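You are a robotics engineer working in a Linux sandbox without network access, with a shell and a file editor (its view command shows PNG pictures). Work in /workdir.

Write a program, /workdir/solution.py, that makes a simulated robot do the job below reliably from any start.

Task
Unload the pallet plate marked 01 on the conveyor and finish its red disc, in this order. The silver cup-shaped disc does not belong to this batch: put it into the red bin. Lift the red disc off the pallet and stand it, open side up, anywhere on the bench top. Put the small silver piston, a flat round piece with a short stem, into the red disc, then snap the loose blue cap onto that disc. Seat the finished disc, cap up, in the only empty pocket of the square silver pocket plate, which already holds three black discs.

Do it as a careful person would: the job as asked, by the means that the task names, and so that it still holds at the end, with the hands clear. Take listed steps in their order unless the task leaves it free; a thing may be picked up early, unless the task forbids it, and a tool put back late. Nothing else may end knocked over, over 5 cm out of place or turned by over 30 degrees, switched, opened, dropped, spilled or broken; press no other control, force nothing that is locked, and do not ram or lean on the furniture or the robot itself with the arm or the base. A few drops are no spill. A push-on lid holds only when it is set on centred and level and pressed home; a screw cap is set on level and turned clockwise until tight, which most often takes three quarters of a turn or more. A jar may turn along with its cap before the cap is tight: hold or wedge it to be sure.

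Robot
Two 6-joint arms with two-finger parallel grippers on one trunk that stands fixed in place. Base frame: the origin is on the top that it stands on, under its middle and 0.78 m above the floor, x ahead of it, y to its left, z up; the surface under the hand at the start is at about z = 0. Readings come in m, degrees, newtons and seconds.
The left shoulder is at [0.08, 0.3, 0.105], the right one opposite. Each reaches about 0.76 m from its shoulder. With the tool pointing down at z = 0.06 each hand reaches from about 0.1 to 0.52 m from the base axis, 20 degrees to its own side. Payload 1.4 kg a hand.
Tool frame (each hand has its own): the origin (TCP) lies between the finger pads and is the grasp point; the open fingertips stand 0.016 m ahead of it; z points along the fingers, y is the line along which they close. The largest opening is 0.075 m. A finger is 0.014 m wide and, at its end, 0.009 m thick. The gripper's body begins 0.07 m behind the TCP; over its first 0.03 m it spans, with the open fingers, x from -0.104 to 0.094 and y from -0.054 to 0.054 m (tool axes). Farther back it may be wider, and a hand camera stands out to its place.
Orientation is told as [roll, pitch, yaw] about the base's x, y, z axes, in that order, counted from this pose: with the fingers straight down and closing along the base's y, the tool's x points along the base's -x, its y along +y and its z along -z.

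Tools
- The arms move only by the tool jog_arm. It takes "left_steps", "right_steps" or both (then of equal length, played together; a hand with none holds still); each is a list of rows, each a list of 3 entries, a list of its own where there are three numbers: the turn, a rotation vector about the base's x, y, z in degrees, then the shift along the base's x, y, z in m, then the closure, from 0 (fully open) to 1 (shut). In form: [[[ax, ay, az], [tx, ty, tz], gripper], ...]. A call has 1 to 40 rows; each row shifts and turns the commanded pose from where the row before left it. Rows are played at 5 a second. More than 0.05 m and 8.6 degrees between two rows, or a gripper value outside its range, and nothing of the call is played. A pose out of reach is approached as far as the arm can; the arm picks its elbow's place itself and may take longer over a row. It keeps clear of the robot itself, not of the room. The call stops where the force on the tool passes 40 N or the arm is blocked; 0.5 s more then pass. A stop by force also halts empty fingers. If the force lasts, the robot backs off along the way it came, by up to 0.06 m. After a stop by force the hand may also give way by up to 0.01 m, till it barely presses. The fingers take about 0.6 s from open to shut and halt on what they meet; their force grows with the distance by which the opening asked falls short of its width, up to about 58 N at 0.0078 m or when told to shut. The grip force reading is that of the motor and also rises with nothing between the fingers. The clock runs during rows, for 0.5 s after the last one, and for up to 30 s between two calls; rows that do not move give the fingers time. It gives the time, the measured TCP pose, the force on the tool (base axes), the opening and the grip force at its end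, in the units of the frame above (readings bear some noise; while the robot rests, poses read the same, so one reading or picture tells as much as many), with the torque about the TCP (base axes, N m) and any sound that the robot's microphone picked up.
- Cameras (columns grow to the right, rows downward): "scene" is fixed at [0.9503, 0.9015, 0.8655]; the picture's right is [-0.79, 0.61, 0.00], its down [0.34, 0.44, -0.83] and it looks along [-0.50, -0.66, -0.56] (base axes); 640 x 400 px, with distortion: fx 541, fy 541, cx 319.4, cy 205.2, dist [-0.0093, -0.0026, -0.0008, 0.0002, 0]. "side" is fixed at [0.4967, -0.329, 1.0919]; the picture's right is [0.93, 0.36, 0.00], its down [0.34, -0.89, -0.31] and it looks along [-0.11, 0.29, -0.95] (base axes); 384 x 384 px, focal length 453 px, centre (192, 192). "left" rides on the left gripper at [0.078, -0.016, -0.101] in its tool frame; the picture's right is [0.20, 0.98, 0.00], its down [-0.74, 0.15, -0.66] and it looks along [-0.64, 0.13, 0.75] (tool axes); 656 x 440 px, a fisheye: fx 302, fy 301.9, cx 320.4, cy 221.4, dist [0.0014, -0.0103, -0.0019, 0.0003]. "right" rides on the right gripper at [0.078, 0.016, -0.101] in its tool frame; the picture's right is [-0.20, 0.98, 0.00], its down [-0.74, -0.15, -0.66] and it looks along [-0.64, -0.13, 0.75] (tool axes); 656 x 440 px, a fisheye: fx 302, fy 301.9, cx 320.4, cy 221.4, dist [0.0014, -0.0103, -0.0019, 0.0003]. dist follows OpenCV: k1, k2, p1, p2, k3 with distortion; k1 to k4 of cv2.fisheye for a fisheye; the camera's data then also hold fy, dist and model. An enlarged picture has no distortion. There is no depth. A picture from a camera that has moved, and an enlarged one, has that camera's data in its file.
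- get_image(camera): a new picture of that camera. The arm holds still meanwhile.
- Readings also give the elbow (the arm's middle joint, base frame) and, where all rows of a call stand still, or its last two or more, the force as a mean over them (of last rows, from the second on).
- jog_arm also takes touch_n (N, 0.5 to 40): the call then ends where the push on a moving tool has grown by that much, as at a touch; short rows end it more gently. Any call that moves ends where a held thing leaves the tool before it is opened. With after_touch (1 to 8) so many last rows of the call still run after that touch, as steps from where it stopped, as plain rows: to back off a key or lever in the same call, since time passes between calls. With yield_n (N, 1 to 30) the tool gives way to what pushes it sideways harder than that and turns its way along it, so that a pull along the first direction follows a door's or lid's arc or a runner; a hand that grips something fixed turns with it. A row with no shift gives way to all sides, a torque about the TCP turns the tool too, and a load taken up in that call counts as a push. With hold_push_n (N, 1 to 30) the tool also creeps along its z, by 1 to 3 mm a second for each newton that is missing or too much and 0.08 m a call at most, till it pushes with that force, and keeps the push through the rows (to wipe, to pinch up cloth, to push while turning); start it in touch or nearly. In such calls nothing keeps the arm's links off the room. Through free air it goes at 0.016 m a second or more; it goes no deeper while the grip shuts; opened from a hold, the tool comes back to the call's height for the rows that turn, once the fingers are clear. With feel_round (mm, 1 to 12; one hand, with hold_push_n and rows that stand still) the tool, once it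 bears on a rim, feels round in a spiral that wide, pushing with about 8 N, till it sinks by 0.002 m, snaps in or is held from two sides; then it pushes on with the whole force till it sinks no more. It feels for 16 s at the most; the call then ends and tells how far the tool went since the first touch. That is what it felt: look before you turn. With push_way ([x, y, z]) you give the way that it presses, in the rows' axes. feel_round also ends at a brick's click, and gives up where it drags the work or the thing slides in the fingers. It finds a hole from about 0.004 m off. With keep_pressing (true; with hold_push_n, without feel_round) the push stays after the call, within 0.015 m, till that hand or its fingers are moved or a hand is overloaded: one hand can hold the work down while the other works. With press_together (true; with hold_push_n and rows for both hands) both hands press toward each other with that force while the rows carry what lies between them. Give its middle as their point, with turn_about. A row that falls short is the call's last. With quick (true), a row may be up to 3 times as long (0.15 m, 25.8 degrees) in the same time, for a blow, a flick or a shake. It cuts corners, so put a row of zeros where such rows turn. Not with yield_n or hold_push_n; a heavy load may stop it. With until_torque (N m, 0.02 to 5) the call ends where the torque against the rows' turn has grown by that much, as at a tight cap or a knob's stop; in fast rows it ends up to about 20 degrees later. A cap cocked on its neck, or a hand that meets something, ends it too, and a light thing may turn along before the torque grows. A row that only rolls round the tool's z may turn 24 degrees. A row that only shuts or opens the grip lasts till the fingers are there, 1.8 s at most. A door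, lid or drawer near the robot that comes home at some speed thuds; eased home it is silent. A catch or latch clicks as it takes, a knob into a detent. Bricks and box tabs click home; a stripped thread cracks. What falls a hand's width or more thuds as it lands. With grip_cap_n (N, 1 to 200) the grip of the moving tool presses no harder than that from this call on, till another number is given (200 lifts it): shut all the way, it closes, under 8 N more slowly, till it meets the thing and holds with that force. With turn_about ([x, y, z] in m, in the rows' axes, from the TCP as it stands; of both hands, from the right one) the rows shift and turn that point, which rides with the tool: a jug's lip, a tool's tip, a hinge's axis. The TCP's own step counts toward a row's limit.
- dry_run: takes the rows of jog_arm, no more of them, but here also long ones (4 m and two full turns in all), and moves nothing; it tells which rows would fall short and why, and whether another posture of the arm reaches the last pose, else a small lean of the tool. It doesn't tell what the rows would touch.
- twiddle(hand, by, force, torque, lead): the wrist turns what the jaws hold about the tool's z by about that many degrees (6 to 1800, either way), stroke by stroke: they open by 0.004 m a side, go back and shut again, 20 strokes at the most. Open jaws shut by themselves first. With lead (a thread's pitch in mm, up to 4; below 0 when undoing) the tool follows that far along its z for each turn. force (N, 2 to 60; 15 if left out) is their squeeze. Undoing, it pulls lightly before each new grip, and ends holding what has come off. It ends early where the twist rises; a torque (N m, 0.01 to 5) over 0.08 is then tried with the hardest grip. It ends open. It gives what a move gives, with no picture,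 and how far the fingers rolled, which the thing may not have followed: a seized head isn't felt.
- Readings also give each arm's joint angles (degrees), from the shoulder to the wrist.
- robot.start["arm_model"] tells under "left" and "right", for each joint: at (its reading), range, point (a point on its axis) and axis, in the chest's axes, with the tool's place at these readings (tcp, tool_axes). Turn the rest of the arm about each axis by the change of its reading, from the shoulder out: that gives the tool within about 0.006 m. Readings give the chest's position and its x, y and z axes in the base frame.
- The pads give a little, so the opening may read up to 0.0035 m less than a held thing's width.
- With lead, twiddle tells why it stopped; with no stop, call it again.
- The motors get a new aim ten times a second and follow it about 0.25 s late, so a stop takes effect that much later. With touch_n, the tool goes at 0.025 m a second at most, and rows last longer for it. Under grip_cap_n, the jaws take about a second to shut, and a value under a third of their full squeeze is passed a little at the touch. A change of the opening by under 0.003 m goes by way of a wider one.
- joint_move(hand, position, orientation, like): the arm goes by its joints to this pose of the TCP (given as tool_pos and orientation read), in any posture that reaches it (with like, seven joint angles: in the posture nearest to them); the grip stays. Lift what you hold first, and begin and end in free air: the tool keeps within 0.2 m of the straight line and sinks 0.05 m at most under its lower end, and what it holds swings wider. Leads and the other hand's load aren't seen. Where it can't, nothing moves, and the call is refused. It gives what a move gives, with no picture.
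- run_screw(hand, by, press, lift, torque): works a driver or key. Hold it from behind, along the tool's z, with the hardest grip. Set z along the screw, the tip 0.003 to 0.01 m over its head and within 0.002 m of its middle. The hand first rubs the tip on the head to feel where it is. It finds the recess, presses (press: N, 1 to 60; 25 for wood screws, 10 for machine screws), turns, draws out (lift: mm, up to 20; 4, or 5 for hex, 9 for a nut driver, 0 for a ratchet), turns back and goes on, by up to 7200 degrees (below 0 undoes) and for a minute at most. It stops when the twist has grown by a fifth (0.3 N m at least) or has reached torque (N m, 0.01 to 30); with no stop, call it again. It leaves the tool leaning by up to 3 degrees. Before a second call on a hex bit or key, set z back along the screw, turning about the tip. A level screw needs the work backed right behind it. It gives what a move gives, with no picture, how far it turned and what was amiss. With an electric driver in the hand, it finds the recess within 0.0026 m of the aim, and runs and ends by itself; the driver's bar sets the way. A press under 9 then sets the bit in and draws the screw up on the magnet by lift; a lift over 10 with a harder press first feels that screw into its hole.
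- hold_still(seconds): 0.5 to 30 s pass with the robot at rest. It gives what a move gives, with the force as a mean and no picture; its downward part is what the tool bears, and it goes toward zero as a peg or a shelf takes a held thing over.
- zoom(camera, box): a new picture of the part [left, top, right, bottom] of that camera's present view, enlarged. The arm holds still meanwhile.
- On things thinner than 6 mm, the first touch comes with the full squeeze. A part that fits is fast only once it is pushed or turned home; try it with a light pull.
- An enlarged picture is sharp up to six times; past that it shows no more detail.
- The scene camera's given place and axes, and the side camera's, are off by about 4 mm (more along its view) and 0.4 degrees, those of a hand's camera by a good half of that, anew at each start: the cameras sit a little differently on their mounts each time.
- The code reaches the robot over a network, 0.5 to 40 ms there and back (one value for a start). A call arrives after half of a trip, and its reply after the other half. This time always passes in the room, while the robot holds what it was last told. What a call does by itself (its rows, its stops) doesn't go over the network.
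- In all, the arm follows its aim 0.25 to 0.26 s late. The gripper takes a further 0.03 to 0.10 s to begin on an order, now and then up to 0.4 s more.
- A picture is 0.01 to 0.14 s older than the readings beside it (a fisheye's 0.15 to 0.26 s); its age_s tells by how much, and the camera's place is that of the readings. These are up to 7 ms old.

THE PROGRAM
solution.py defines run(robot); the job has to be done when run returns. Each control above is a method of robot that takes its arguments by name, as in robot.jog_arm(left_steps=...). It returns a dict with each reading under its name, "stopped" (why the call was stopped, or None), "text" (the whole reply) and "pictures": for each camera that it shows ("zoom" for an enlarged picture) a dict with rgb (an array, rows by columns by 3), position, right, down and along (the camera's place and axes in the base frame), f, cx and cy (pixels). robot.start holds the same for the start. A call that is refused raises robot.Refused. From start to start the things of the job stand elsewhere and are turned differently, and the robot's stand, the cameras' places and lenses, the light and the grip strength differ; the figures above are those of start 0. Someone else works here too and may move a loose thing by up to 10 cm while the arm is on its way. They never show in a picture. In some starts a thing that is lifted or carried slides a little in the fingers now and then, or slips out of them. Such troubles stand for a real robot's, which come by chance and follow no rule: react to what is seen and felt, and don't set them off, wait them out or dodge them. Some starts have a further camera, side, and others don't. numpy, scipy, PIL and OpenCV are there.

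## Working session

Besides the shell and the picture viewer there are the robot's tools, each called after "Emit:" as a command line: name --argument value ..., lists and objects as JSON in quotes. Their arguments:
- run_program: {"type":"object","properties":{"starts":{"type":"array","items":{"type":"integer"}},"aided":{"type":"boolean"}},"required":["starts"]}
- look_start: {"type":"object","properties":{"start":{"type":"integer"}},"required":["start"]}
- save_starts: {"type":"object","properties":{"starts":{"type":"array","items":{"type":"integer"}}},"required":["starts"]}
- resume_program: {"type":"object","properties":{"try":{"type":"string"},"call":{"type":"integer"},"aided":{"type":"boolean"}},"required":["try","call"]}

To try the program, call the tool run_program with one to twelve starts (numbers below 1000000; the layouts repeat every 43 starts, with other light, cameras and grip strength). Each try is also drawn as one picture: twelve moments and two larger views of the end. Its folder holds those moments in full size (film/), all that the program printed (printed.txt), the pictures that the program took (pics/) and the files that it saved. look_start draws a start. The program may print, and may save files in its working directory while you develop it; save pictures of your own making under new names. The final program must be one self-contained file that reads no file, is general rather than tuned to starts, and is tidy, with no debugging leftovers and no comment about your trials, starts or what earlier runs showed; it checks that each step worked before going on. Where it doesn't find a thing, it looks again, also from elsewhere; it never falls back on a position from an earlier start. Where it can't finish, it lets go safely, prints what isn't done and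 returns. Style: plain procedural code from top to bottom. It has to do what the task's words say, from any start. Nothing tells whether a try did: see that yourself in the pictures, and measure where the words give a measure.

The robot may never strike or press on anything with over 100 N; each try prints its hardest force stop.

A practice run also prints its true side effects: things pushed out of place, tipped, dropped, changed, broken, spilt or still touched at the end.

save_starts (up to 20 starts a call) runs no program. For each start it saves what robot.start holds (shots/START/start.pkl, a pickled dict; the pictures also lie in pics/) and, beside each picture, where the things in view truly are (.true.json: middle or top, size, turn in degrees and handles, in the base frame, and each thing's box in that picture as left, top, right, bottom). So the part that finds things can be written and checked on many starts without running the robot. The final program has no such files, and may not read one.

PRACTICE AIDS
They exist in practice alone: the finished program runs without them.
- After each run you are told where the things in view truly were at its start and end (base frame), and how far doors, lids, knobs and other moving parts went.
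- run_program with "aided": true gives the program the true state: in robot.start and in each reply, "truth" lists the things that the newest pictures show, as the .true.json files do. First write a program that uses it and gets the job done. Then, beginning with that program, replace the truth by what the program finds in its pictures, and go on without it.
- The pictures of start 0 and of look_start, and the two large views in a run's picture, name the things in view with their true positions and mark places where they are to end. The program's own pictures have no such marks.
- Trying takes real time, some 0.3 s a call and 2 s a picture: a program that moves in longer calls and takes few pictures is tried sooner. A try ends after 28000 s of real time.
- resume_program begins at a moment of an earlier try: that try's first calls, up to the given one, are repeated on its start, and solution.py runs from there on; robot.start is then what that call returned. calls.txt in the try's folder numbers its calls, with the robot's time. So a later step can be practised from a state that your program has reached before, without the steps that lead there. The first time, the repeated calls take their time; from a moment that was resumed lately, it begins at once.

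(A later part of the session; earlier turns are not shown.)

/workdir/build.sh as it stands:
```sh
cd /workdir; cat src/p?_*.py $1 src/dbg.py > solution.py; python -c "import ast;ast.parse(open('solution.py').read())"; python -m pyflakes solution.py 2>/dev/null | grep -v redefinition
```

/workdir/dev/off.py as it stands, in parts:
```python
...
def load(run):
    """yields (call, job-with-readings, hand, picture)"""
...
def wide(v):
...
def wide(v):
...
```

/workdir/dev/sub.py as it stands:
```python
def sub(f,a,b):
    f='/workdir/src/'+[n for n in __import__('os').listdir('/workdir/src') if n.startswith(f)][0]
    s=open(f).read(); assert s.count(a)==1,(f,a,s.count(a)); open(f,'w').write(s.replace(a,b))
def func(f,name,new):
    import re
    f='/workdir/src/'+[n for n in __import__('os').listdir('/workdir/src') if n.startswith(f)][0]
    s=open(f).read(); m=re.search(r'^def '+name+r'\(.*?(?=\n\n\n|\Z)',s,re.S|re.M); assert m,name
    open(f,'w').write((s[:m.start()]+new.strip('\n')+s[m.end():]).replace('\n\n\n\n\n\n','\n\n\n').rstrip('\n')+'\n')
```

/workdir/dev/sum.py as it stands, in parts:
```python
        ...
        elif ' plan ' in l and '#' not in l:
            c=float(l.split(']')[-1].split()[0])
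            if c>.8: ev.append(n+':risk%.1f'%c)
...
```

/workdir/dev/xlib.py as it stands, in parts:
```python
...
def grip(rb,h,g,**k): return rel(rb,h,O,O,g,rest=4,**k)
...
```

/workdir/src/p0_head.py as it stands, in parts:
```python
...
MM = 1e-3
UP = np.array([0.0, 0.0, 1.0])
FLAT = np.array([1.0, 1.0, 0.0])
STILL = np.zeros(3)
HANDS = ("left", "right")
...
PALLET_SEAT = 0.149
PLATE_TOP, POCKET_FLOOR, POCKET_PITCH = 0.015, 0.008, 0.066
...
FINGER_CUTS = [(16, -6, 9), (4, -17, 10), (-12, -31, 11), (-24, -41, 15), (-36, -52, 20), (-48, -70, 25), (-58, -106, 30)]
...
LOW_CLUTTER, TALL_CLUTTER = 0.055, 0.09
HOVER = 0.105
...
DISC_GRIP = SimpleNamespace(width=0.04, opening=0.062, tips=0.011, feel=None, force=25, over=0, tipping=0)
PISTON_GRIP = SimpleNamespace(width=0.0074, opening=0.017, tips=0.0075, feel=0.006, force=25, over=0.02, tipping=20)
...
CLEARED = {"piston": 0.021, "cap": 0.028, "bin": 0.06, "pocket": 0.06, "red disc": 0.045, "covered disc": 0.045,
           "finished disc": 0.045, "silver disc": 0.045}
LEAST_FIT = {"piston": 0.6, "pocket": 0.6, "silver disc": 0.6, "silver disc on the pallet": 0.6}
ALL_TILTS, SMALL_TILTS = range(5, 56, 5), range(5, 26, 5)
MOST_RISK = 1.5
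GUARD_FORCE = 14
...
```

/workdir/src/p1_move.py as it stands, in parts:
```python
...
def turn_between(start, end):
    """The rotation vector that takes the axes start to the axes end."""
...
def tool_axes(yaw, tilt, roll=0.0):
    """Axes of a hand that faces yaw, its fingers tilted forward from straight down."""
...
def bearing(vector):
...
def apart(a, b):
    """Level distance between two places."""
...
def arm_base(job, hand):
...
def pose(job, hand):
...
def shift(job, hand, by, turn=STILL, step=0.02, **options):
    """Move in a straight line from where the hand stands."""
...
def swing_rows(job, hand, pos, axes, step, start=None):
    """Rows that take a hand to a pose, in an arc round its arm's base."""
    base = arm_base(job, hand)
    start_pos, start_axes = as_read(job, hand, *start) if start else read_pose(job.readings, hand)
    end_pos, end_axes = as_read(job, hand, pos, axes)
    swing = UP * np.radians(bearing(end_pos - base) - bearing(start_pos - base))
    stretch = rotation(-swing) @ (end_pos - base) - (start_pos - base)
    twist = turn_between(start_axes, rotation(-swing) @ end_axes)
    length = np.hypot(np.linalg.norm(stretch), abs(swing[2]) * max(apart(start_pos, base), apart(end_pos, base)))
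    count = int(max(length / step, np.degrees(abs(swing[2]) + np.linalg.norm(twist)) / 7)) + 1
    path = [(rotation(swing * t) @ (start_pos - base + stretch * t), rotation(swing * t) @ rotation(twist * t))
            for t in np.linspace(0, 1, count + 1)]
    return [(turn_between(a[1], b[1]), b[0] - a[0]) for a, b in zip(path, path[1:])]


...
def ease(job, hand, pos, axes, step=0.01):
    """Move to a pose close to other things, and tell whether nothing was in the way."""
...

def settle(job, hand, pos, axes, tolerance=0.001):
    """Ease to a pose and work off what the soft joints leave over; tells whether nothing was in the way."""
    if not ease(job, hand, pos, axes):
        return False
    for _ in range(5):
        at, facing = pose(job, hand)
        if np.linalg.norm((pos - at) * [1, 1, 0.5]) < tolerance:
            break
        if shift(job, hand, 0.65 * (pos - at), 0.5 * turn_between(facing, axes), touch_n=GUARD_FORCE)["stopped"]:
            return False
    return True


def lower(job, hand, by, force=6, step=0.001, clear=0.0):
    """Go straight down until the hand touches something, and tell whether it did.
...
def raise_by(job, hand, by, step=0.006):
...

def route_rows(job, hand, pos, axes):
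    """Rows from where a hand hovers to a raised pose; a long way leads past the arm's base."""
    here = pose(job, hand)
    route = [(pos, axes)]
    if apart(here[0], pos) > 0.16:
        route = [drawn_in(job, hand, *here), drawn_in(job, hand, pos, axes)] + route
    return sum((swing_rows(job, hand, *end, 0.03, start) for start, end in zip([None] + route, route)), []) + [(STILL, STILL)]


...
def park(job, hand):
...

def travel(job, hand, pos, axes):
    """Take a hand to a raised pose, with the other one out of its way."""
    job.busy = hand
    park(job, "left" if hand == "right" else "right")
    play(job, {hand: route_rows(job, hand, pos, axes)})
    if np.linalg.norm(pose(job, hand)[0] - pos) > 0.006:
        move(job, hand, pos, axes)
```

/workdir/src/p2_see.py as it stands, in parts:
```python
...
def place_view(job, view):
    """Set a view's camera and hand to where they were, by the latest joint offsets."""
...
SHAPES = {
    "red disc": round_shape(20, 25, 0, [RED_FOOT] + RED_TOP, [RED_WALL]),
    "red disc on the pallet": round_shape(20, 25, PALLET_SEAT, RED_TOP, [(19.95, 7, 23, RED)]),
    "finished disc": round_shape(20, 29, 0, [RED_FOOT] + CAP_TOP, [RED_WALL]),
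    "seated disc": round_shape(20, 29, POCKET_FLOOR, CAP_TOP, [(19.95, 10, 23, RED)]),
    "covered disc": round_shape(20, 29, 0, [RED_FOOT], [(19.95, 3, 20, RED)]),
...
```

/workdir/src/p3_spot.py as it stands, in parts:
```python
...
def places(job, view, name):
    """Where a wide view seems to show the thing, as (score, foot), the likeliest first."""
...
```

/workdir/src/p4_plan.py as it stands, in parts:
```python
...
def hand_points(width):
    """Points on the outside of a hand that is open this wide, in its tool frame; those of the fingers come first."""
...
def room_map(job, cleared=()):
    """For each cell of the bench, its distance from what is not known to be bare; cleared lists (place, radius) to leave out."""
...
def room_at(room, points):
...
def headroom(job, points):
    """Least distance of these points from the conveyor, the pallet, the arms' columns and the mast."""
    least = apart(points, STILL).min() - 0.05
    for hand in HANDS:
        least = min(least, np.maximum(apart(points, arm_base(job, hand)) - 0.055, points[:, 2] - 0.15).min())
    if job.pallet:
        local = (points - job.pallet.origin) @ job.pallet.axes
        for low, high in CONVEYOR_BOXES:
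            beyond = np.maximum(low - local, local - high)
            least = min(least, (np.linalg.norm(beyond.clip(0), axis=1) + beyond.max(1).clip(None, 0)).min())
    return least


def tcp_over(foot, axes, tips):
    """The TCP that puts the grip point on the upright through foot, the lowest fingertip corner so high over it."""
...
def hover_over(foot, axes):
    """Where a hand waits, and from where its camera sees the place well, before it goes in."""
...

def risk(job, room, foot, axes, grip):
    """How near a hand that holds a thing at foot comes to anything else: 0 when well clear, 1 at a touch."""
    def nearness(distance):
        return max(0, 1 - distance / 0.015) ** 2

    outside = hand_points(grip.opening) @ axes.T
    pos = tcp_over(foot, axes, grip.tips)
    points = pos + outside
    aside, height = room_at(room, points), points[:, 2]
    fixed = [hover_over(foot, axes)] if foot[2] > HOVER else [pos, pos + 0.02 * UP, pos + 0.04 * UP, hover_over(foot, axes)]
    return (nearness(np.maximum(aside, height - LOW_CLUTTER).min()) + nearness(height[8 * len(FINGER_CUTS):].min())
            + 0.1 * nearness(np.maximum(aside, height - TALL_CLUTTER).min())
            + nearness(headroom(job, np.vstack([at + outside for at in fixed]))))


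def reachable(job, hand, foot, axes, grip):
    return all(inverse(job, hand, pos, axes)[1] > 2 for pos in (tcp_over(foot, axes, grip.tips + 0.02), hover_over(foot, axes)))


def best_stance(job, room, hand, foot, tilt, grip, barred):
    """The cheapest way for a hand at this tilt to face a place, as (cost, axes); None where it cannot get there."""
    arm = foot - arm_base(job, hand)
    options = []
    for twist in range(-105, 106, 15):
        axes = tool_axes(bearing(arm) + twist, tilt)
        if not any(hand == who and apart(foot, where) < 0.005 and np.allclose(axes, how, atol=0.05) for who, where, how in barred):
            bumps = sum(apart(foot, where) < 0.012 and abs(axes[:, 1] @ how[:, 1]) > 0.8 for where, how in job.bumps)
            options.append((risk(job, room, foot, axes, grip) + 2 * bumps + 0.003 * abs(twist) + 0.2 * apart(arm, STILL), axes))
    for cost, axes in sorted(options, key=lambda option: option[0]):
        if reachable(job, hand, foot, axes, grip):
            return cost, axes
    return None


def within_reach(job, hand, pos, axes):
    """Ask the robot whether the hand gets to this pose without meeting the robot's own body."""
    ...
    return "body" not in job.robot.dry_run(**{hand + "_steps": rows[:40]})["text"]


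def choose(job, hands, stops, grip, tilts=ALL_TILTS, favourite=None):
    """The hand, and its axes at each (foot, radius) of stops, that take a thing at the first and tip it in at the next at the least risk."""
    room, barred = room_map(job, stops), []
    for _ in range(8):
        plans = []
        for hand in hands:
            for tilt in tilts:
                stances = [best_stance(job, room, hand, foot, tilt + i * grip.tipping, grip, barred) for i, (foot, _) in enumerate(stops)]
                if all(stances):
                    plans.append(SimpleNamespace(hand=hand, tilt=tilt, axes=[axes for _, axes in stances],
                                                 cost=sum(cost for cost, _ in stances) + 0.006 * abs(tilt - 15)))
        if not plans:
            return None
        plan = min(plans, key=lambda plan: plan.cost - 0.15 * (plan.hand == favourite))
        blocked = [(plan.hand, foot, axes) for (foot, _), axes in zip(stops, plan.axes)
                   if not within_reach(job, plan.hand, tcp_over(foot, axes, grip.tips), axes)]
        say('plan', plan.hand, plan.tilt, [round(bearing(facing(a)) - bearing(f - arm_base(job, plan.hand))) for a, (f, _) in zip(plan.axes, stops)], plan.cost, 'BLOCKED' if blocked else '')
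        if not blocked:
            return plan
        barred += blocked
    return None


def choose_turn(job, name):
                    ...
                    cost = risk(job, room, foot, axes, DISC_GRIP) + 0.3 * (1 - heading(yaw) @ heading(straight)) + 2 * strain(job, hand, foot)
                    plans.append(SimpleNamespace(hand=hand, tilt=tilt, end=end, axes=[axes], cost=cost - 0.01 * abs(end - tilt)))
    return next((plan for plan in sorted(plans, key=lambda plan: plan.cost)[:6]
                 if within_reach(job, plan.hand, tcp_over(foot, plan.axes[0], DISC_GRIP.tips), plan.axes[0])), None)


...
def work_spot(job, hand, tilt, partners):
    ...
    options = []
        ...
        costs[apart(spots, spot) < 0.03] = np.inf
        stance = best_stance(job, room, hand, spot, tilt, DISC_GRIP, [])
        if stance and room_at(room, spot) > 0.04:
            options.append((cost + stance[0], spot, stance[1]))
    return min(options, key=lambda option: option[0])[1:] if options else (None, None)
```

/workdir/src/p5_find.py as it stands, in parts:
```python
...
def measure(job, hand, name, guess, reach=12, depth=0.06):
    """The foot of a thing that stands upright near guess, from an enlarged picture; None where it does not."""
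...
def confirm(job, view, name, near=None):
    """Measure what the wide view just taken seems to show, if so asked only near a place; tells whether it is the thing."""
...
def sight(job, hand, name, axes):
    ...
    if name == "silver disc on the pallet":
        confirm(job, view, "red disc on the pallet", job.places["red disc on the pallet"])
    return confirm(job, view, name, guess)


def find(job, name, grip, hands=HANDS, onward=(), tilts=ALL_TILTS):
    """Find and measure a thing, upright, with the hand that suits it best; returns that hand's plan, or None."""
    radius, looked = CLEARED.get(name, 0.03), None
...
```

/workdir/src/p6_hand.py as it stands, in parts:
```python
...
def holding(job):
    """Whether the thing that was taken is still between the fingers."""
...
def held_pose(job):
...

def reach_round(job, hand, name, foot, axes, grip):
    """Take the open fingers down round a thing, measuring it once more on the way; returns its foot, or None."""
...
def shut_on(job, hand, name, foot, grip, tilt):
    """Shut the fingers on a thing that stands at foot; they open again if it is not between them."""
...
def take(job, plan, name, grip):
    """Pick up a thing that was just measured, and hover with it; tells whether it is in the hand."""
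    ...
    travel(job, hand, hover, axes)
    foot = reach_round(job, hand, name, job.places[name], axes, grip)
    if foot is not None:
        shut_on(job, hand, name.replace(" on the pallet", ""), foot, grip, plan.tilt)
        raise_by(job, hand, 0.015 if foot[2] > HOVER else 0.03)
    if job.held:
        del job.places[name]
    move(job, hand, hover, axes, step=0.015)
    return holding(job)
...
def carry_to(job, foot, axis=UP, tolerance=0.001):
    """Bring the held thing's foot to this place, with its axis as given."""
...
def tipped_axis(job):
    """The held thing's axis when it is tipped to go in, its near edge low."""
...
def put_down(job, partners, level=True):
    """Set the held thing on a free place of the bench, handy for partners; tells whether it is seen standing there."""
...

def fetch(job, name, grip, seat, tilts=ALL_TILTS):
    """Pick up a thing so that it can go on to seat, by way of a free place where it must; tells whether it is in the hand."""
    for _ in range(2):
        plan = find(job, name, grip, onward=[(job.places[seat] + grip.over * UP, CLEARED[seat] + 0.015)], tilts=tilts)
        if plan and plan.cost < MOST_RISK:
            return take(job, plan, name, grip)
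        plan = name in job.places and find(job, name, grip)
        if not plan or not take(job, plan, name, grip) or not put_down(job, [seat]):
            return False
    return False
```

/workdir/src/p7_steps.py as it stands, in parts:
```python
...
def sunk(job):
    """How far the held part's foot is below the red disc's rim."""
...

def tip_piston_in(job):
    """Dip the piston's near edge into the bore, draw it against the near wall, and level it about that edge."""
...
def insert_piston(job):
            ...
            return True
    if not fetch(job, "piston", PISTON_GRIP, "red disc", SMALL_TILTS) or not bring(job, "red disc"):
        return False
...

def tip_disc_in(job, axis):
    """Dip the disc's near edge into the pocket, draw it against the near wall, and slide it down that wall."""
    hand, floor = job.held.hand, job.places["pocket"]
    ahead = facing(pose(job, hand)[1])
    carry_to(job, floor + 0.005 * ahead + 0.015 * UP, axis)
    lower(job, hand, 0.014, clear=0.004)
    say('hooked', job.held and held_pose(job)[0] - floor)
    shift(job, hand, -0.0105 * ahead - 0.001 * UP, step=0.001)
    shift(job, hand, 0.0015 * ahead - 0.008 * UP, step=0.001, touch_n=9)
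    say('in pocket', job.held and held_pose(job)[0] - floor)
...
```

```bash
cd /workdir; cat > tmp/e.py <<'E'
exec(open('/workdir/dev/sub.py').read())
sub('p0','ALL_TILTS, SMALL_TILTS = range(5, 56, 5), range(5, 26, 5)\nMOST_RISK = 1.5','ALL_TILTS, MIDDLE_TILTS, SMALL_TILTS = range(5, 56, 5), range(5, 36, 5), range(5, 26, 5)\nSOME_RISK, MOST_RISK = 0.6, 1.8')
sub('p1','np.degrees(abs(swing[2]) + np.linalg.norm(twist)) / 7)) + 1','np.degrees(abs(swing[2]) + np.linalg.norm(twist)) / max(7, 200 * step))) + 1')
func('p1','settle','''
def settle(job, hand, pos, axes, tolerance=0.001):
    """Ease to a pose and work off what the soft joints leave over; tells whether nothing was in the way."""
    clear, left = ease(job, hand, pos, axes), np.inf
    for _ in range(5):
        at, facing = pose(job, hand)
        before, left = left, np.linalg.norm((pos - at) * [1, 1, 0.5])
        if not clear or left < tolerance or left > max(0.003, 0.85 * before):
            break
        clear = not shift(job, hand, 0.65 * (pos - at), 0.5 * turn_between(facing, axes), touch_n=GUARD_FORCE)["stopped"]
    return clear and left < 0.003 + tolerance
''')
sub('p1','''def route_rows(job, hand, pos, axes):''','''def route_rows(job, hand, pos, axes, step=0.03):''')
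sub('p1','swing_rows(job, hand, *end, 0.03, start)','swing_rows(job, hand, *end, step, start)')
sub('p1','''def travel(job, hand, pos, axes):''','''def make_way(job, hand):
    park(job, "left" if hand == "right" else "right")


def travel(job, hand, pos, axes):''')
sub('p1','''    job.busy = hand
    park(job, "left" if hand == "right" else "right")
''','''    job.busy = hand
    make_way(job, hand)
''')
sub('p4','apart(points, arm_base(job, hand)) - 0.055','apart(points, arm_base(job, hand)) - 0.04')
func('p4','risk','''
def risk(job, room, foot, axes, grip):
    """How near a hand that holds a thing at foot, or its line of sight, comes to anything else: 0 when well clear, 1 at a touch."""
    def nearness(distance):
        return max(0, 1 - distance / 0.015) ** 2

    def clearance(points, clutter):
        return np.maximum(room_at(room, points), points[:, 2] - clutter).min()

    outside = hand_points(grip.opening) @ axes.T
    pos, hover = tcp_over(foot, axes, grip.tips), hover_over(foot, axes)
    if foot[2] > HOVER:
        return nearness(headroom(job, hover + outside))
    points = pos + outside
    sight_line = np.linspace(foot, pos + 0.03 * UP + axes @ job.mount["left"][0] * [1, 0, 1], 12)[2:8]
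    return (nearness(clearance(points, LOW_CLUTTER)) + 0.1 * nearness(clearance(points, TALL_CLUTTER))
            + nearness(points[8 * len(FINGER_CUTS):, 2].min())
            + nearness(headroom(job, np.vstack([points, points + 0.02 * UP, points + 0.04 * UP, hover + outside])))
            + min(1, nearness(clearance(sight_line, LOW_CLUTTER / 2))) / 2 + min(2, nearness(headroom(job, sight_line))))
'''.replace('axes @ job.mount["left"][0] * [1, 0, 1]','axes @ (job.mount["left"][0] * [1, 0, 1])'))
func('p4','best_stance','''
def stances(job, room, hand, foot, tilt, grip):
    """The ways in which a hand at this tilt can face a place, as (cost, axes)."""
    arm = foot - arm_base(job, hand)
    options = [(twist, tool_axes(bearing(arm) + twist, tilt)) for twist in range(-105, 106, 15)]
    return [(risk(job, room, foot, axes, grip) + 0.003 * abs(twist) + 0.2 * apart(arm, STILL), axes)
            for twist, axes in options if reachable(job, hand, foot, axes, grip)]


def cheapest(job, foot, options):
    """The best of these stances, as (cost, axes), given those that have failed at this place before."""
    failed = [axes for place, axes in job.bumps if apart(place, foot) < 0.02]
    return min(((cost + sum(2 * np.exp(-(np.linalg.norm(axes - other) / 0.4) ** 2) for other in failed), axes)
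                for cost, axes in options), key=lambda option: option[0])
''')
func('p4','within_reach','''
def within_reach(job, hand, foot, axes, grip):
    """Ask the robot whether the hand gets to a place without meeting the robot itself."""
    make_way(job, hand)
    hover = hover_over(foot, axes), axes
    rows = route_rows(job, hand, *hover, 0.12) + swing_rows(job, hand, tcp_over(foot, axes, grip.tips), axes, 0.12, hover)
    return "meet" not in job.robot.dry_run(**{hand + "_steps": [[np.degrees(turn).tolist(), by.tolist(), 0.0] for turn, by in rows]})["text"]
''')
func('p4','choose','''
def choose(job, hands, stops, grip, tilts=ALL_TILTS, favourite=None):
    """The hand, and its axes at each (foot, radius) of stops, that takes a thing at the first and tips it in at the next at the least risk."""
    room, feet = room_map(job, stops), [foot for foot, _ in stops]
    table = {(hand, tilt): [stances(job, room, hand, foot, tilt + i * grip.tipping, grip) for i, foot in enumerate(feet)]
             for hand in hands for tilt in tilts}
    for _ in range(25):
        plans = []
        for (hand, tilt), options in table.items():
            if all(options):
                costs, axes = zip(*(cheapest(job, foot, some) for foot, some in zip(feet, options)))
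                plans.append(SimpleNamespace(hand=hand, tilt=tilt, axes=axes, risk=costs[0], cost=sum(costs) + 0.006 * abs(tilt - 15)))
        if not plans:
            return None
        plan = min(plans, key=lambda plan: plan.cost - 0.15 * (plan.hand == favourite))
        blocked = [(foot, axes) for foot, axes in zip(feet, plan.axes) if not within_reach(job, plan.hand, foot, axes, grip)]
        say('plan', plan.hand, plan.tilt, [round(bearing(facing(a)) - bearing(f - arm_base(job, plan.hand))) for a, (f, _) in zip(plan.axes, stops)], plan.cost, plan.risk, 'BLOCKED' if blocked else '')
        if not blocked:
            return plan
        job.bumps += blocked
    return None
''')
sub('p4','plans.append(SimpleNamespace(hand=hand, tilt=tilt, end=end, axes=[axes], cost=cost - 0.01 * abs(end - tilt)))','plans.append(SimpleNamespace(hand=hand, tilt=tilt, end=end, axes=[axes], risk=cost, cost=cost - 0.01 * abs(end - tilt)))')
sub('p4','within_reach(job, plan.hand, tcp_over(foot, plan.axes[0], DISC_GRIP.tips), plan.axes[0])','within_reach(job, plan.hand, foot, plan.axes[0], DISC_GRIP)')
sub('p4','''        stance = best_stance(job, room, hand, spot, tilt, DISC_GRIP, [])
        if stance and room_at(room, spot) > 0.04:
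            options.append((cost + stance[0], spot, stance[1]))
''','''        if room_at(room, spot) > 0.04:
            options += [(cost + more, spot, axes) for more, axes in stances(job, room, hand, spot, tilt, DISC_GRIP)]
''')
sub('p5','''        confirm(job, view, "red disc on the pallet", job.places["red disc on the pallet"])
    return confirm(job, view, name, guess)
''','''        confirm(job, view, "red disc on the pallet", job.places["red disc on the pallet"])
    found = confirm(job, view, name, guess)
    if not found:
        job.bumps.append((guess, axes))
    return found
''')
func('p6','reach_round','''
def reach_round(job, plan, name, grip):
    """Take the open fingers down round a thing, measuring it again on the way; returns its foot, or None."""
    hand, axes, foot = plan.hand, plan.axes[0], job.places[name]
    top = 0.04 if name in job.tipped else MM * SHAPES[name].height
    if foot[2] > HOVER:
        closer = measure(job, hand, name, foot, reach=6, depth=0.03)
        foot = foot if closer is None else closer
        return foot if settle(job, hand, tcp_over(foot, axes, grip.tips), axes, 0.002) else None
    if plan.risk > SOME_RISK and name not in job.tipped:
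        ease(job, hand, tcp_over(foot, axes, 0.07) - 0.008 * facing(axes), axes)
        measure(job, hand, name, foot)
        foot = job.places[name]
        settle(job, hand, tcp_over(foot, axes, 0.065), axes)
    if not ease(job, hand, tcp_over(foot, axes, top + 0.014), axes):
        return None
    foot = (measure_tipped if name in job.tipped else measure)(job, hand, name, foot)
    if foot is None or not settle(job, hand, tcp_over(foot, axes, top + 0.004), axes):
        return None
    if grip.feel is None:
        lower(job, hand, top + 0.004 - grip.tips, force=8, step=0.004, clear=0.012)
        return foot if (pose(job, hand)[0] - tcp_over(foot, axes, grip.tips))[2] < 0.007 else None
    if lower(job, hand, top + 0.011 - grip.feel, clear=top - grip.feel):
        foot = foot * FLAT + (pose(job, hand)[0] - tcp_over(STILL, axes, grip.feel))[2] * UP
        say('touch at', foot[2] * 1e3)
        if foot[2] > 0.007:
            return None
        settle(job, hand, tcp_over(foot, axes, grip.tips), axes, 0.0006)
    return foot
''')
sub('p6','''    foot = reach_round(job, hand, name, job.places[name], axes, grip)
    if foot is not None:
        shut_on(job, hand, name.replace(" on the pallet", ""), foot, grip, plan.tilt)
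        raise_by(job, hand, 0.015 if foot[2] > HOVER else 0.03)
    if job.held:
        del job.places[name]
''','''    foot = reach_round(job, plan, name, grip)
    if foot is None:
        say('BUMP', name)
        job.bumps.append((job.places[name], axes))
    else:
        shut_on(job, hand, name.replace(" on the pallet", ""), foot, grip, plan.tilt)
    raise_by(job, hand, 0.015 if hover[2] > PALLET_SEAT else 0.03)
    if job.held:
        del job.places[name]
''')
func('p6','fetch','''
def fetch(job, name, grip, seat, tilts=ALL_TILTS):
    """Pick up a thing so that it can go on to seat, by way of a free place where that is safer; tells whether it is in the hand."""
    for last in (False, True):
        plan = find(job, name, grip, onward=[(job.places[seat] + grip.over * UP, CLEARED[seat] + 0.015)], tilts=tilts)
        if plan and (last or plan.risk < SOME_RISK and plan.cost < MOST_RISK):
            return take(job, plan, name, grip)
        plan = name in job.places and find(job, name, grip)
        if not plan or not take(job, plan, name, grip) or not put_down(job, [seat]):
            return False
    return False
''')
func('p7','tip_piston_in','''
def hook_in(job, axis, rim, draw):
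    """Dip the tipped thing's near edge into a round hole, and draw it back against the hole's near wall."""
    hand = job.held.hand
    ahead = facing(pose(job, hand)[1])
    carry_to(job, rim + 0.0045 * ahead + 0.008 * UP, axis)
    lower(job, hand, 0.013, clear=0.004)
    say('hooked', job.held and held_pose(job)[0] - rim)
    shift(job, hand, -draw * ahead - 0.001 * UP, step=0.001)
    return ahead


def tip_piston_in(job):
    """Hook the piston into the bore, and level it about its low edge."""
    hand, axis = job.held.hand, tipped_axis(job)
    ahead = hook_in(job, axis, job.places["red disc"] + 0.025 * UP, 0.01)
    if holding(job):
        side = np.cross(UP, ahead)
        edge = held_pose(job)[0] - 0.0145 * np.cross(side, axis) - pose(job, hand)[0]
        shift(job, hand, -0.002 * ahead - 0.001 * UP, np.radians(PISTON_GRIP.tipping) * side, step=0.0005,
              turn_about=edge.tolist(), touch_n=6)
    if holding(job) and sunk(job) < 0.006:
        lower(job, hand, 0.007 - sunk(job), clear=0.002)
''')
func('p7','tip_disc_in','''
def tip_disc_in(job, axis):
    """Hook the disc into the pocket, and slide it down the near wall."""
    hand = job.held.hand
    ahead = hook_in(job, axis, job.places["pocket"] + (PLATE_TOP - POCKET_FLOOR) * UP, 0.01)
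    shift(job, hand, 0.0005 * ahead - 0.008 * UP, step=0.001, touch_n=9)
    shift(job, hand, -0.004 * ahead, step=0.001)
    say('in pocket', job.held and held_pose(job)[0] - job.places["pocket"])
''')
sub('p7','fetch(job, "piston", PISTON_GRIP, "red disc", SMALL_TILTS)','fetch(job, "piston", PISTON_GRIP, "red disc", MIDDLE_TILTS)')
E
python tmp/e.py; sed -i "s/c=float(l.split(']')\[-1\].split()\[0\])/c=float(l.split(']')[-1].split()[0])/" dev/sum.py
cat > dev/t8.py <<'E'
exec(open('dev/off.py').read())
class R:
    def dry_run(s,**k): return {'text':''}
def make_way(*a): pass
def say(*a): print(*[round(float(x),2) if isinstance(x,float) else x for x in a])
for run,call,offs,foot,mid in (('026_start3',74,{'left':[0.0, 0.2, 0.0, 0.2, -1.8, 0.8, -0.0]},[.4189,.2044,0],[.56,-.102,0]),('026_start31',69,{},[.396,.305,0],[.564,-.002,0])):
    job,V,L,EX=load('runs/'+run); job.robot=R()
    for l in open('runs/'+run+'/out.txt'):
        if 'fit l' in l: h='left'
        if 'fit r' in l: h='right'
        if 'offset' in l and int(l.split()[0])<=call: job.offset[h][:]=eval(l.split('offset')[1])
    job.pallet=SimpleNamespace(origin=np.array(mid),axes=np.eye(3))
    job.views=[place_view(job,wide(v)) for v in V if v.fisheye is not None and v.call<=call]
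    foot=np.array(foot); room=room_map(job,[(foot,.021)])
    for tilt in (5,15,25,35,45,50,55):
        print(tilt,' '.join('%4.1f'%risk(job,room,foot,tool_axes(yaw,tilt),PISTON_GRIP) for yaw in range(-120,121,15)))
    t=time.time()
    choose(job,HANDS,[(foot,.021)],PISTON_GRIP); choose(job,HANDS,[(foot,.021),(np.array([.28,0,.02]),.06)],PISTON_GRIP,MIDDLE_TILTS); print(time.time()-t)
E
python dev/t8.py
```

```text
5  5.3  4.9  5.4  5.8  5.9  6.1  6.0  5.3  6.4  7.1  6.7  8.1  8.7  7.0  7.9  8.7  6.6
15  6.1  6.6  7.0  7.0  7.8  8.0  6.7  5.2  5.4  5.7  5.4  6.3  6.4  5.2  5.7  6.2  6.2
25  8.6  8.5  8.5  9.5 10.1  9.2  6.9  5.1  4.3  4.3  3.9  4.3  4.4  4.0  3.6  4.1  4.4
35 11.4 11.6 11.4 12.0 12.2  9.4  6.4  4.6  4.1  3.5  2.2  2.3  2.1  1.8  1.4  3.0  2.8
45 26.2 26.2 26.1 17.7 12.2 10.0  5.8  4.6  3.7  3.4  2.1  1.7  1.5  1.1  1.0  1.2  2.8
50 38.8 38.8 37.3 18.4 13.2  9.5  6.2  4.6  3.6  3.4  2.1  1.8  1.5  1.1  1.0  1.3  2.4
55 49.3 48.9 45.4 20.1 14.1 10.4  6.9  5.3  4.5  4.4  3.1  2.8  2.4  2.0  1.9  2.2  2.8
plan right 45 [30] 1.29 1.11 
plan left 35 [75, 0] 2.56 2.36 
2.0283989906311035
5  2.4  1.6  1.7  3.4  3.7  2.9  3.8  4.2  3.4  4.8  7.3  5.9  6.7  6.3  4.2  5.6  3.3
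15  3.8  3.0  3.8  5.1  4.4  3.7  4.1  2.9  2.6  4.5  4.5  3.8  4.3  4.6  3.3  3.7  4.2
25  6.5  5.3  6.0  6.2  4.7  4.2  2.8  2.0  2.3  3.1  1.5  2.2  2.6  3.1  2.8  1.4  2.7
35  9.8  9.8  8.8  7.2  6.3  3.7  2.6  2.0  2.2  1.3  0.6  1.8  1.4  1.8  2.1  1.4  2.0
45 26.2 26.2 16.6  8.4  5.2  3.6  2.7  2.0  1.0  0.9  0.6  2.6  2.8  3.1  4.2  2.8  1.8
50 38.8 38.7 21.1  8.4  5.0  3.6  2.7  2.3  1.0  0.9  1.2  2.8  2.9  3.4  4.5  3.1  2.9
55 49.3 48.4 22.0 11.1  5.8  4.0  3.6  3.3  2.0  2.5  3.0  4.1  4.9  4.6  4.4  4.8  4.9
plan left 40 [30] 0.81 0.66 
plan left 35 [30, -30] 1.03 0.7 
1.6664879322052002
```

```bash
cd /workdir && sh build.sh && wc -l solution.py src/* && cat src/p0_head.py src/p1_move.py
```

```text
(no output)
```

```bash
cd /workdir && cat build.sh; sh build.sh; echo rc $?; wc -l solution.py src/*; cat src/p0_head.py src/p1_move.py
```

```text
cd /workdir; cat src/p?_*.py $1 src/dbg.py > solution.py; python -c "import ast;ast.parse(open('solution.py').read())"; python -m pyflakes solution.py 2>/dev/null | grep -v redefinition
rc 1
  1628 solution.py
    46 src/dbg.py
    69 src/p0_head.py
   249 src/p1_move.py
   310 src/p2_see.py
   123 src/p3_spot.py
   172 src/p4_plan.py
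   163 src/p5_find.py
   215 src/p6_hand.py
   234 src/p7_steps.py
    47 src/p9_job.py
    12 src/s1.py
  3268 total
"""Unload pallet 01, finish its red disc and seat it in the pocket plate.

The arms' readings are off by some degrees, so every thing is measured with the
camera of the hand that is about to handle it, and every sighting of an upright
thing also refines that arm's joint offsets. Lengths are in m unless a name or a
table says mm.
"""
from types import SimpleNamespace

import cv2
import numpy as np
from scipy import ndimage
from scipy.optimize import least_squares, minimize
from scipy.spatial.transform import Rotation

MM = 1e-3
UP = np.array([0.0, 0.0, 1.0])
FLAT = np.array([1.0, 1.0, 0.0])
STILL = np.zeros(3)
HANDS = ("left", "right")
OUTWARD = {"left": 1, "right": -1}
FULL_OPENING = 0.075
TURNING_JOINTS = [0, 1, 3, 4, 5, 6]
OFFSET_SPREAD = np.array([0.6, 1.2, 1.2, 2.0, 2.0, 1.5])

LENS_ANGLE = 1.07
# Cuts through a finger, generous enough to mask it in pictures: z, front x, back x, thickness (mm).
FINGER_COVER = [(18, -8, 9, 5), (-12, -32, 9, 11), (-60, -80, 10, 30), (-70, -106, 10, 36)]

CELL = 0.004
CELLS = np.stack(np.meshgrid(np.arange(-0.1, 0.8, CELL), np.arange(-0.9, 0.9, CELL), [0.0], indexing="ij"), -1)[:, :, 0]

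PALLET_SEAT = 0.149
PLATE_TOP, POCKET_FLOOR, POCKET_PITCH = 0.015, 0.008, 0.066
BIN_PROFILE, BIN_HALF_WIDTH = [(-0.075, 0), (-0.075, 0.05), (0, 0.05), (0.075, 0.025), (0.075, 0)], 0.05
SEAT_PITCH = 0.126

GRIP_POINT = np.array([0.0, 0.0, 0.011])
# Cuts through a finger: z, front x, thickness (mm).
FINGER_CUTS = [(16, -6, 9), (4, -17, 10), (-12, -31, 11), (-24, -41, 15), (-36, -52, 20), (-48, -70, 25), (-58, -106, 30)]
# The rest of the hand, camera and wrist: x, z, half width (mm).
BODY_CUTS = [(-106, -68, 52), (-106, -92, 52), (-50, -68, 52), (10, -68, 52), (10, -92, 52), (-100, -110, 30),
             (-73, -150, 30), (-130, -170, 30), (45, -100, 25), (77, -110, 34), (92, -94, 34), (104, -110, 34)]
# The pallet, the conveyor, its control box and its emergency stop, from the middle of the pallet's near seats:
# (ahead, left, up) from and to.
CONVEYOR_BOXES = [((-0.028, -0.09, 0.135), (0.09, 0.09, 0.154)), ((-0.012, -0.14, 0.085), (0.09, 1.0, 0.145)),
                  ((-0.155, 0.32, -0.05), (-0.045, 0.535, 0.062)), ((-0.095, 0.33, 0), (-0.055, 0.372, 0.09))]
LOW_CLUTTER, TALL_CLUTTER = 0.055, 0.09
HOVER = 0.105

# How each part is taken: its width, the opening to come in with, the fingertips' height over its foot,
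# the height of what they feel for first (if anything) and the grip force; then, at the seat that it goes to,
# its foot's height over the seat's foot and the degrees by which it is tipped to go in.
DISC_GRIP = SimpleNamespace(width=0.04, opening=0.062, tips=0.011, feel=None, force=25, over=0, tipping=0)
PISTON_GRIP = SimpleNamespace(width=0.0074, opening=0.017, tips=0.0075, feel=0.006, force=25, over=0.02, tipping=20)
CAP_GRIP = SimpleNamespace(width=0.04, opening=0.056, tips=0.002, feel=0.0, force=15, over=0.021, tipping=0)
FINISHED_GRIP = SimpleNamespace(width=0.04, opening=0.056, tips=0.013, feel=None, force=25, over=0.004, tipping=12)

# Round a thing's own place, so much of what the pictures show as not bare is no obstacle.
CLEARED = {"piston": 0.021, "cap": 0.028, "bin": 0.06, "pocket": 0.06, "red disc": 0.045, "covered disc": 0.045,
           "finished disc": 0.045, "silver disc": 0.045}
LEAST_FIT = {"piston": 0.6, "pocket": 0.6, "silver disc": 0.6, "silver disc on the pallet": 0.6}
ALL_TILTS, MIDDLE_TILTS, SMALL_TILTS = range(5, 56, 5), range(5, 36, 5), range(5, 26, 5)
SOME_RISK, MOST_RISK = 0.6, 1.8
GUARD_FORCE = 14
TRIES = 4
# For each look round: the bearings of the left and the right hand, and their tilt.
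SWEEPS = [(-55, -30, 14), (-10, 25, 14), (25, 60, 14), (-5, 50, -8), (-55, -40, -8), (-35, -5, 14), (-80, -65, 14),
          (40, 5, -8), (55, 85, 14)]


# ---------------------------------------------------------------- geometry

def unit(v):
    return v / np.maximum(np.linalg.norm(v, axis=-1, keepdims=True), 1e-12)


def rotation(vector):
    return cv2.Rodrigues(np.asarray(vector, float))[0]


def turn_between(start, end):
    """The rotation vector that takes the axes start to the axes end."""
    return Rotation.from_matrix(end @ start.T).as_rotvec()


def tool_axes(yaw, tilt, roll=0.0):
    """Axes of a hand that faces yaw, its fingers tilted forward from straight down."""
    turn = Rotation.from_euler("xyz", [roll, -tilt, yaw], degrees=True)
    return turn.as_matrix() @ np.diag([-1.0, 1.0, -1.0])


def heading(yaw):
    return np.array([np.cos(np.radians(yaw)), np.sin(np.radians(yaw)), 0.0])


def bearing(vector):
    return np.degrees(np.arctan2(vector[1], vector[0]))


def apart(a, b):
    """Level distance between two places."""
    return np.linalg.norm((np.asarray(a) - b) * FLAT, axis=-1)


def lean(axis):
    """Degrees between an axis and the vertical."""
    return np.degrees(np.arccos(np.clip(axis[2], -1, 1)))


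def across(axis):
    """Two directions square to an axis and to each other."""
    first = unit(np.cross(axis, np.eye(3)[np.abs(axis).argmin()]))
    return first, np.cross(axis, first)


# -------------------------------------------------------------- kinematics

def arm_base(job, hand):
    return np.array(job.arms[hand]["point"][0]) * FLAT


def forward(job, hand, joints):
    """The TCP's place and axes at these joint angles, and each joint's point and axis."""
    arm = job.arms[hand]
    turn, shift, points, axes = np.eye(3), job.chest.copy(), [], []
    for i in TURNING_JOINTS:
        axis, point = unit(np.array(arm["axis"][i])), np.array(arm["point"][i])
        points.append(turn @ point + shift)
        axes.append(turn @ axis)
        step = rotation(axis * np.radians(joints[i] - arm["at"][i]))
        shift = shift + turn @ (point - step @ point)
        turn = turn @ step
    return turn @ arm["tcp"] + shift, turn @ np.array(arm["tool_axes"]).T, np.array(points), np.array(axes)


def inverse(job, hand, pos, axes):
    """The joint angles that give this pose, near enough, and the degrees they keep from their limits."""
    arm, base = job.arms[hand], arm_base(job, hand)
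    points, hinge, finger = np.array(arm["point"]), np.array(arm["axis"][6]), axes[:, 2]
    points[5] = points[6] + hinge * ((points[5] - points[6]) @ hinge)
    wrist = pos + axes @ arm["tool_axes"] @ (points[5] - arm["tcp"]) - job.chest - base
    out, side = heading(bearing(wrist)), heading(bearing(wrist) + 90)
    # In the arm's plane, as complex numbers whose angle grows downward.
    shoulder, upper, fore, last = np.diff([base, *points[[1, 3, 4, 5]]], axis=0) @ (heading(-OUTWARD[hand] * arm["at"][0]) - 1j * UP)
    dip = np.angle(finger @ (out - 1j * UP))
    target = wrist @ (out - 1j * UP) - shoulder - abs(last) * np.exp(1j * dip)
    bend = np.arccos(np.clip((abs(target) ** 2 - abs(upper) ** 2 - abs(fore) ** 2) / (2 * abs(upper * fore)), -1, 1))
    lift = np.angle(target / (abs(upper) + abs(fore) * np.exp(1j * bend)))
    pitches = np.degrees([lift, bend, dip - lift - bend] - np.angle([upper, fore / upper, last / fore]))
    knuckle = unit(np.cross(finger, side))
    joints = np.array(arm["at"]) * [0, 1, 0, 1, 1, 0, 0] + [0, 0, 0, 0, 0, 90, 0]
    joints[[1, 3, 4]] += pitches
    joints[[0, 5, 6]] += OUTWARD[hand] * np.array([-bearing(wrist), np.degrees(np.arcsin(finger @ side)),
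                                                   bearing(np.array([np.cross(knuckle, finger), -knuckle]) @ axes[:, 1])])
    low, high = np.array(arm["range"]).T + job.offset[hand]
    return joints, min(np.minimum(joints - low, high - joints)[TURNING_JOINTS].min(), np.degrees(bend) - 8)


def corrected(job, hand, joints, pos, axes, sign=1):
    """Where a frame that rides on the hand truly is, given where it is read; with sign -1, the other way round."""
    old_pos, old_axes = forward(job, hand, joints)[:2]
    new_pos, new_axes = forward(job, hand, joints + sign * job.offset[hand])[:2]
    turn = new_axes @ old_axes.T
    return new_pos + turn @ (pos - old_pos), turn @ axes


def read_pose(readings, hand):
    roll, pitch, yaw = readings[hand + "_orientation"]
    return np.array(readings[hand + "_tool_pos"]), tool_axes(yaw, -pitch, roll)


def joint_angles(job, hand):
    return np.array(job.readings[hand + "_joint angles"])


def pose(job, hand):
    return corrected(job, hand, joint_angles(job, hand), *read_pose(job.readings, hand))


def opening(job, hand):
    return job.readings[hand + "_gripper_width"]


# ------------------------------------------------------------------ motion

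def play(job, rows, **options):
    """Play the (turn, shift) rows of each hand, with the closure that it was last given."""
    count = max(len(some) for some in rows.values())
    steps = {hand + "_steps": [[np.degrees(turn).tolist(), np.asarray(shift).tolist(), job.closure[hand]]
                               for turn, shift in some + [(STILL, STILL)] * (count - len(some))]
             for hand, some in rows.items()}
    for first in range(0, count, 40):
        reply = job.robot.jog_arm(**{key: some[first:first + 40] for key, some in steps.items()}, **options)
        job.readings.update(reply)
        job.snapped |= "snap" in reply["text"]
        if reply["stopped"]:
            break
    return reply


def shift(job, hand, by, turn=STILL, step=0.02, **options):
    """Move in a straight line from where the hand stands."""
    count = int(max(1, np.ceil(np.linalg.norm(by) / step), np.ceil(np.degrees(np.linalg.norm(turn)) / 4)))
    return play(job, {hand: [(turn / count, by / count)] * count + [(STILL, STILL)]}, **options)


def as_read(job, hand, pos, axes):
    """What the readings will be when the hand truly is at this pose."""
    return corrected(job, hand, inverse(job, hand, pos, axes)[0], pos, axes, sign=-1)


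def swing_rows(job, hand, pos, axes, step, start=None):
    """Rows that take a hand to a pose, in an arc round its arm's base."""
    base = arm_base(job, hand)
    start_pos, start_axes = as_read(job, hand, *start) if start else read_pose(job.readings, hand)
    end_pos, end_axes = as_read(job, hand, pos, axes)
    swing = UP * np.radians(bearing(end_pos - base) - bearing(start_pos - base))
    stretch = rotation(-swing) @ (end_pos - base) - (start_pos - base)
    twist = turn_between(start_axes, rotation(-swing) @ end_axes)
    length = np.hypot(np.linalg.norm(stretch), abs(swing[2]) * max(apart(start_pos, base), apart(end_pos, base)))
    count = int(max(length / step, np.degrees(abs(swing[2]) + np.linalg.norm(twist)) / max(7, 200 * step))) + 1
    path = [(rotation(swing * t) @ (start_pos - base + stretch * t), rotation(swing * t) @ rotation(twist * t))
            for t in np.linspace(0, 1, count + 1)]
    return [(turn_between(a[1], b[1]), b[0] - a[0]) for a, b in zip(path, path[1:])]


def move(job, hand, pos, axes, step=0.03, **options):
    return play(job, {hand: swing_rows(job, hand, pos, axes, step) + [(STILL, STILL)]}, **options)


def ease(job, hand, pos, axes, step=0.01):
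    """Move to a pose close to other things, and tell whether nothing was in the way."""
    return not move(job, hand, pos, axes, step, touch_n=GUARD_FORCE)["stopped"]


def settle(job, hand, pos, axes, tolerance=0.001):
    """Ease to a pose and work off what the soft joints leave over; tells whether nothing was in the way."""
    clear, left = ease(job, hand, pos, axes), np.inf
    for _ in range(5):
        at, facing = pose(job, hand)
        before, left = left, np.linalg.norm((pos - at) * [1, 1, 0.5])
        if not clear or left < tolerance or left > max(0.003, 0.85 * before):
            break
        clear = not shift(job, hand, 0.65 * (pos - at), 0.5 * turn_between(facing, axes), touch_n=GUARD_FORCE)["stopped"]
    return clear and left < 0.003 + tolerance


def lower(job, hand, by, force=6, step=0.001, clear=0.0):
    """Go straight down until the hand touches something, and tell whether it did.

    The joints' friction can feel like a touch, so a stop on the stretch that should be clear is tried again.
    """
    start, axes = pose(job, hand)
    for more in (0, 2, 4):
        stopped = move(job, hand, start - by * UP, axes, step=step, touch_n=force + more)["stopped"]
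        if not stopped or start[2] - pose(job, hand)[0][2] > clear:
            break
    return bool(stopped)


def raise_by(job, hand, by, step=0.006):
    pos, axes = pose(job, hand)
    move(job, hand, pos + by * UP, axes, step=step)


def set_opening(job, hand, width):
    """Give the fingers a new aim; they go there with the hand's next rows."""
    job.closure[hand] = float(np.clip(1 - width / FULL_OPENING, 0, 1))


def station(job, hand, yaw, reach=0.22, height=0.2, tilt=14):
    """A raised pose near the arm's base, facing outward."""
    return arm_base(job, hand) + reach * heading(yaw) + height * UP, tool_axes(yaw, tilt)


def squeeze(job, hand, width, **options):
    """Open or shut the fingers where they are."""
    set_opening(job, hand, width)
    play(job, {hand: [(STILL, STILL)] * 5}, **options)


def drawn_in(job, hand, pos, axes):
    """A pose near this one from which the arm can swing round clear of everything; loads are carried low."""
    base = arm_base(job, hand)
    height = 0.12 if job.held and job.held.hand == hand else np.clip(pos[2], 0.12, 0.24)
    return base + (pos - base) * FLAT * min(1, 0.28 / apart(pos, base)) + height * UP, axes


def route_rows(job, hand, pos, axes, step=0.03):
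    """Rows from where a hand hovers to a raised pose; a long way leads past the arm's base."""
    here = pose(job, hand)
    route = [(pos, axes)]
    if apart(here[0], pos) > 0.16:
        route = [drawn_in(job, hand, *here), drawn_in(job, hand, pos, axes)] + route
    return sum((swing_rows(job, hand, *end, step, start) for start, end in zip([None] + route, route)), []) + [(STILL, STILL)]


def parking(job, hand):
    return station(job, hand, 40 * OUTWARD[hand])


def park(job, hand):
    if np.linalg.norm(pose(job, hand)[0] - parking(job, hand)[0]) > 0.04:
        play(job, {hand: route_rows(job, hand, *parking(job, hand))})


def make_way(job, hand):
    park(job, "left" if hand == "right" else "right")


def travel(job, hand, pos, axes):
    """Take a hand to a raised pose, with the other one out of its way."""
    job.busy = hand
    make_way(job, hand)
    play(job, {hand: route_rows(job, hand, pos, axes)})
    if np.linalg.norm(pose(job, hand)[0] - pos) > 0.006:
        move(job, hand, pos, axes)
```

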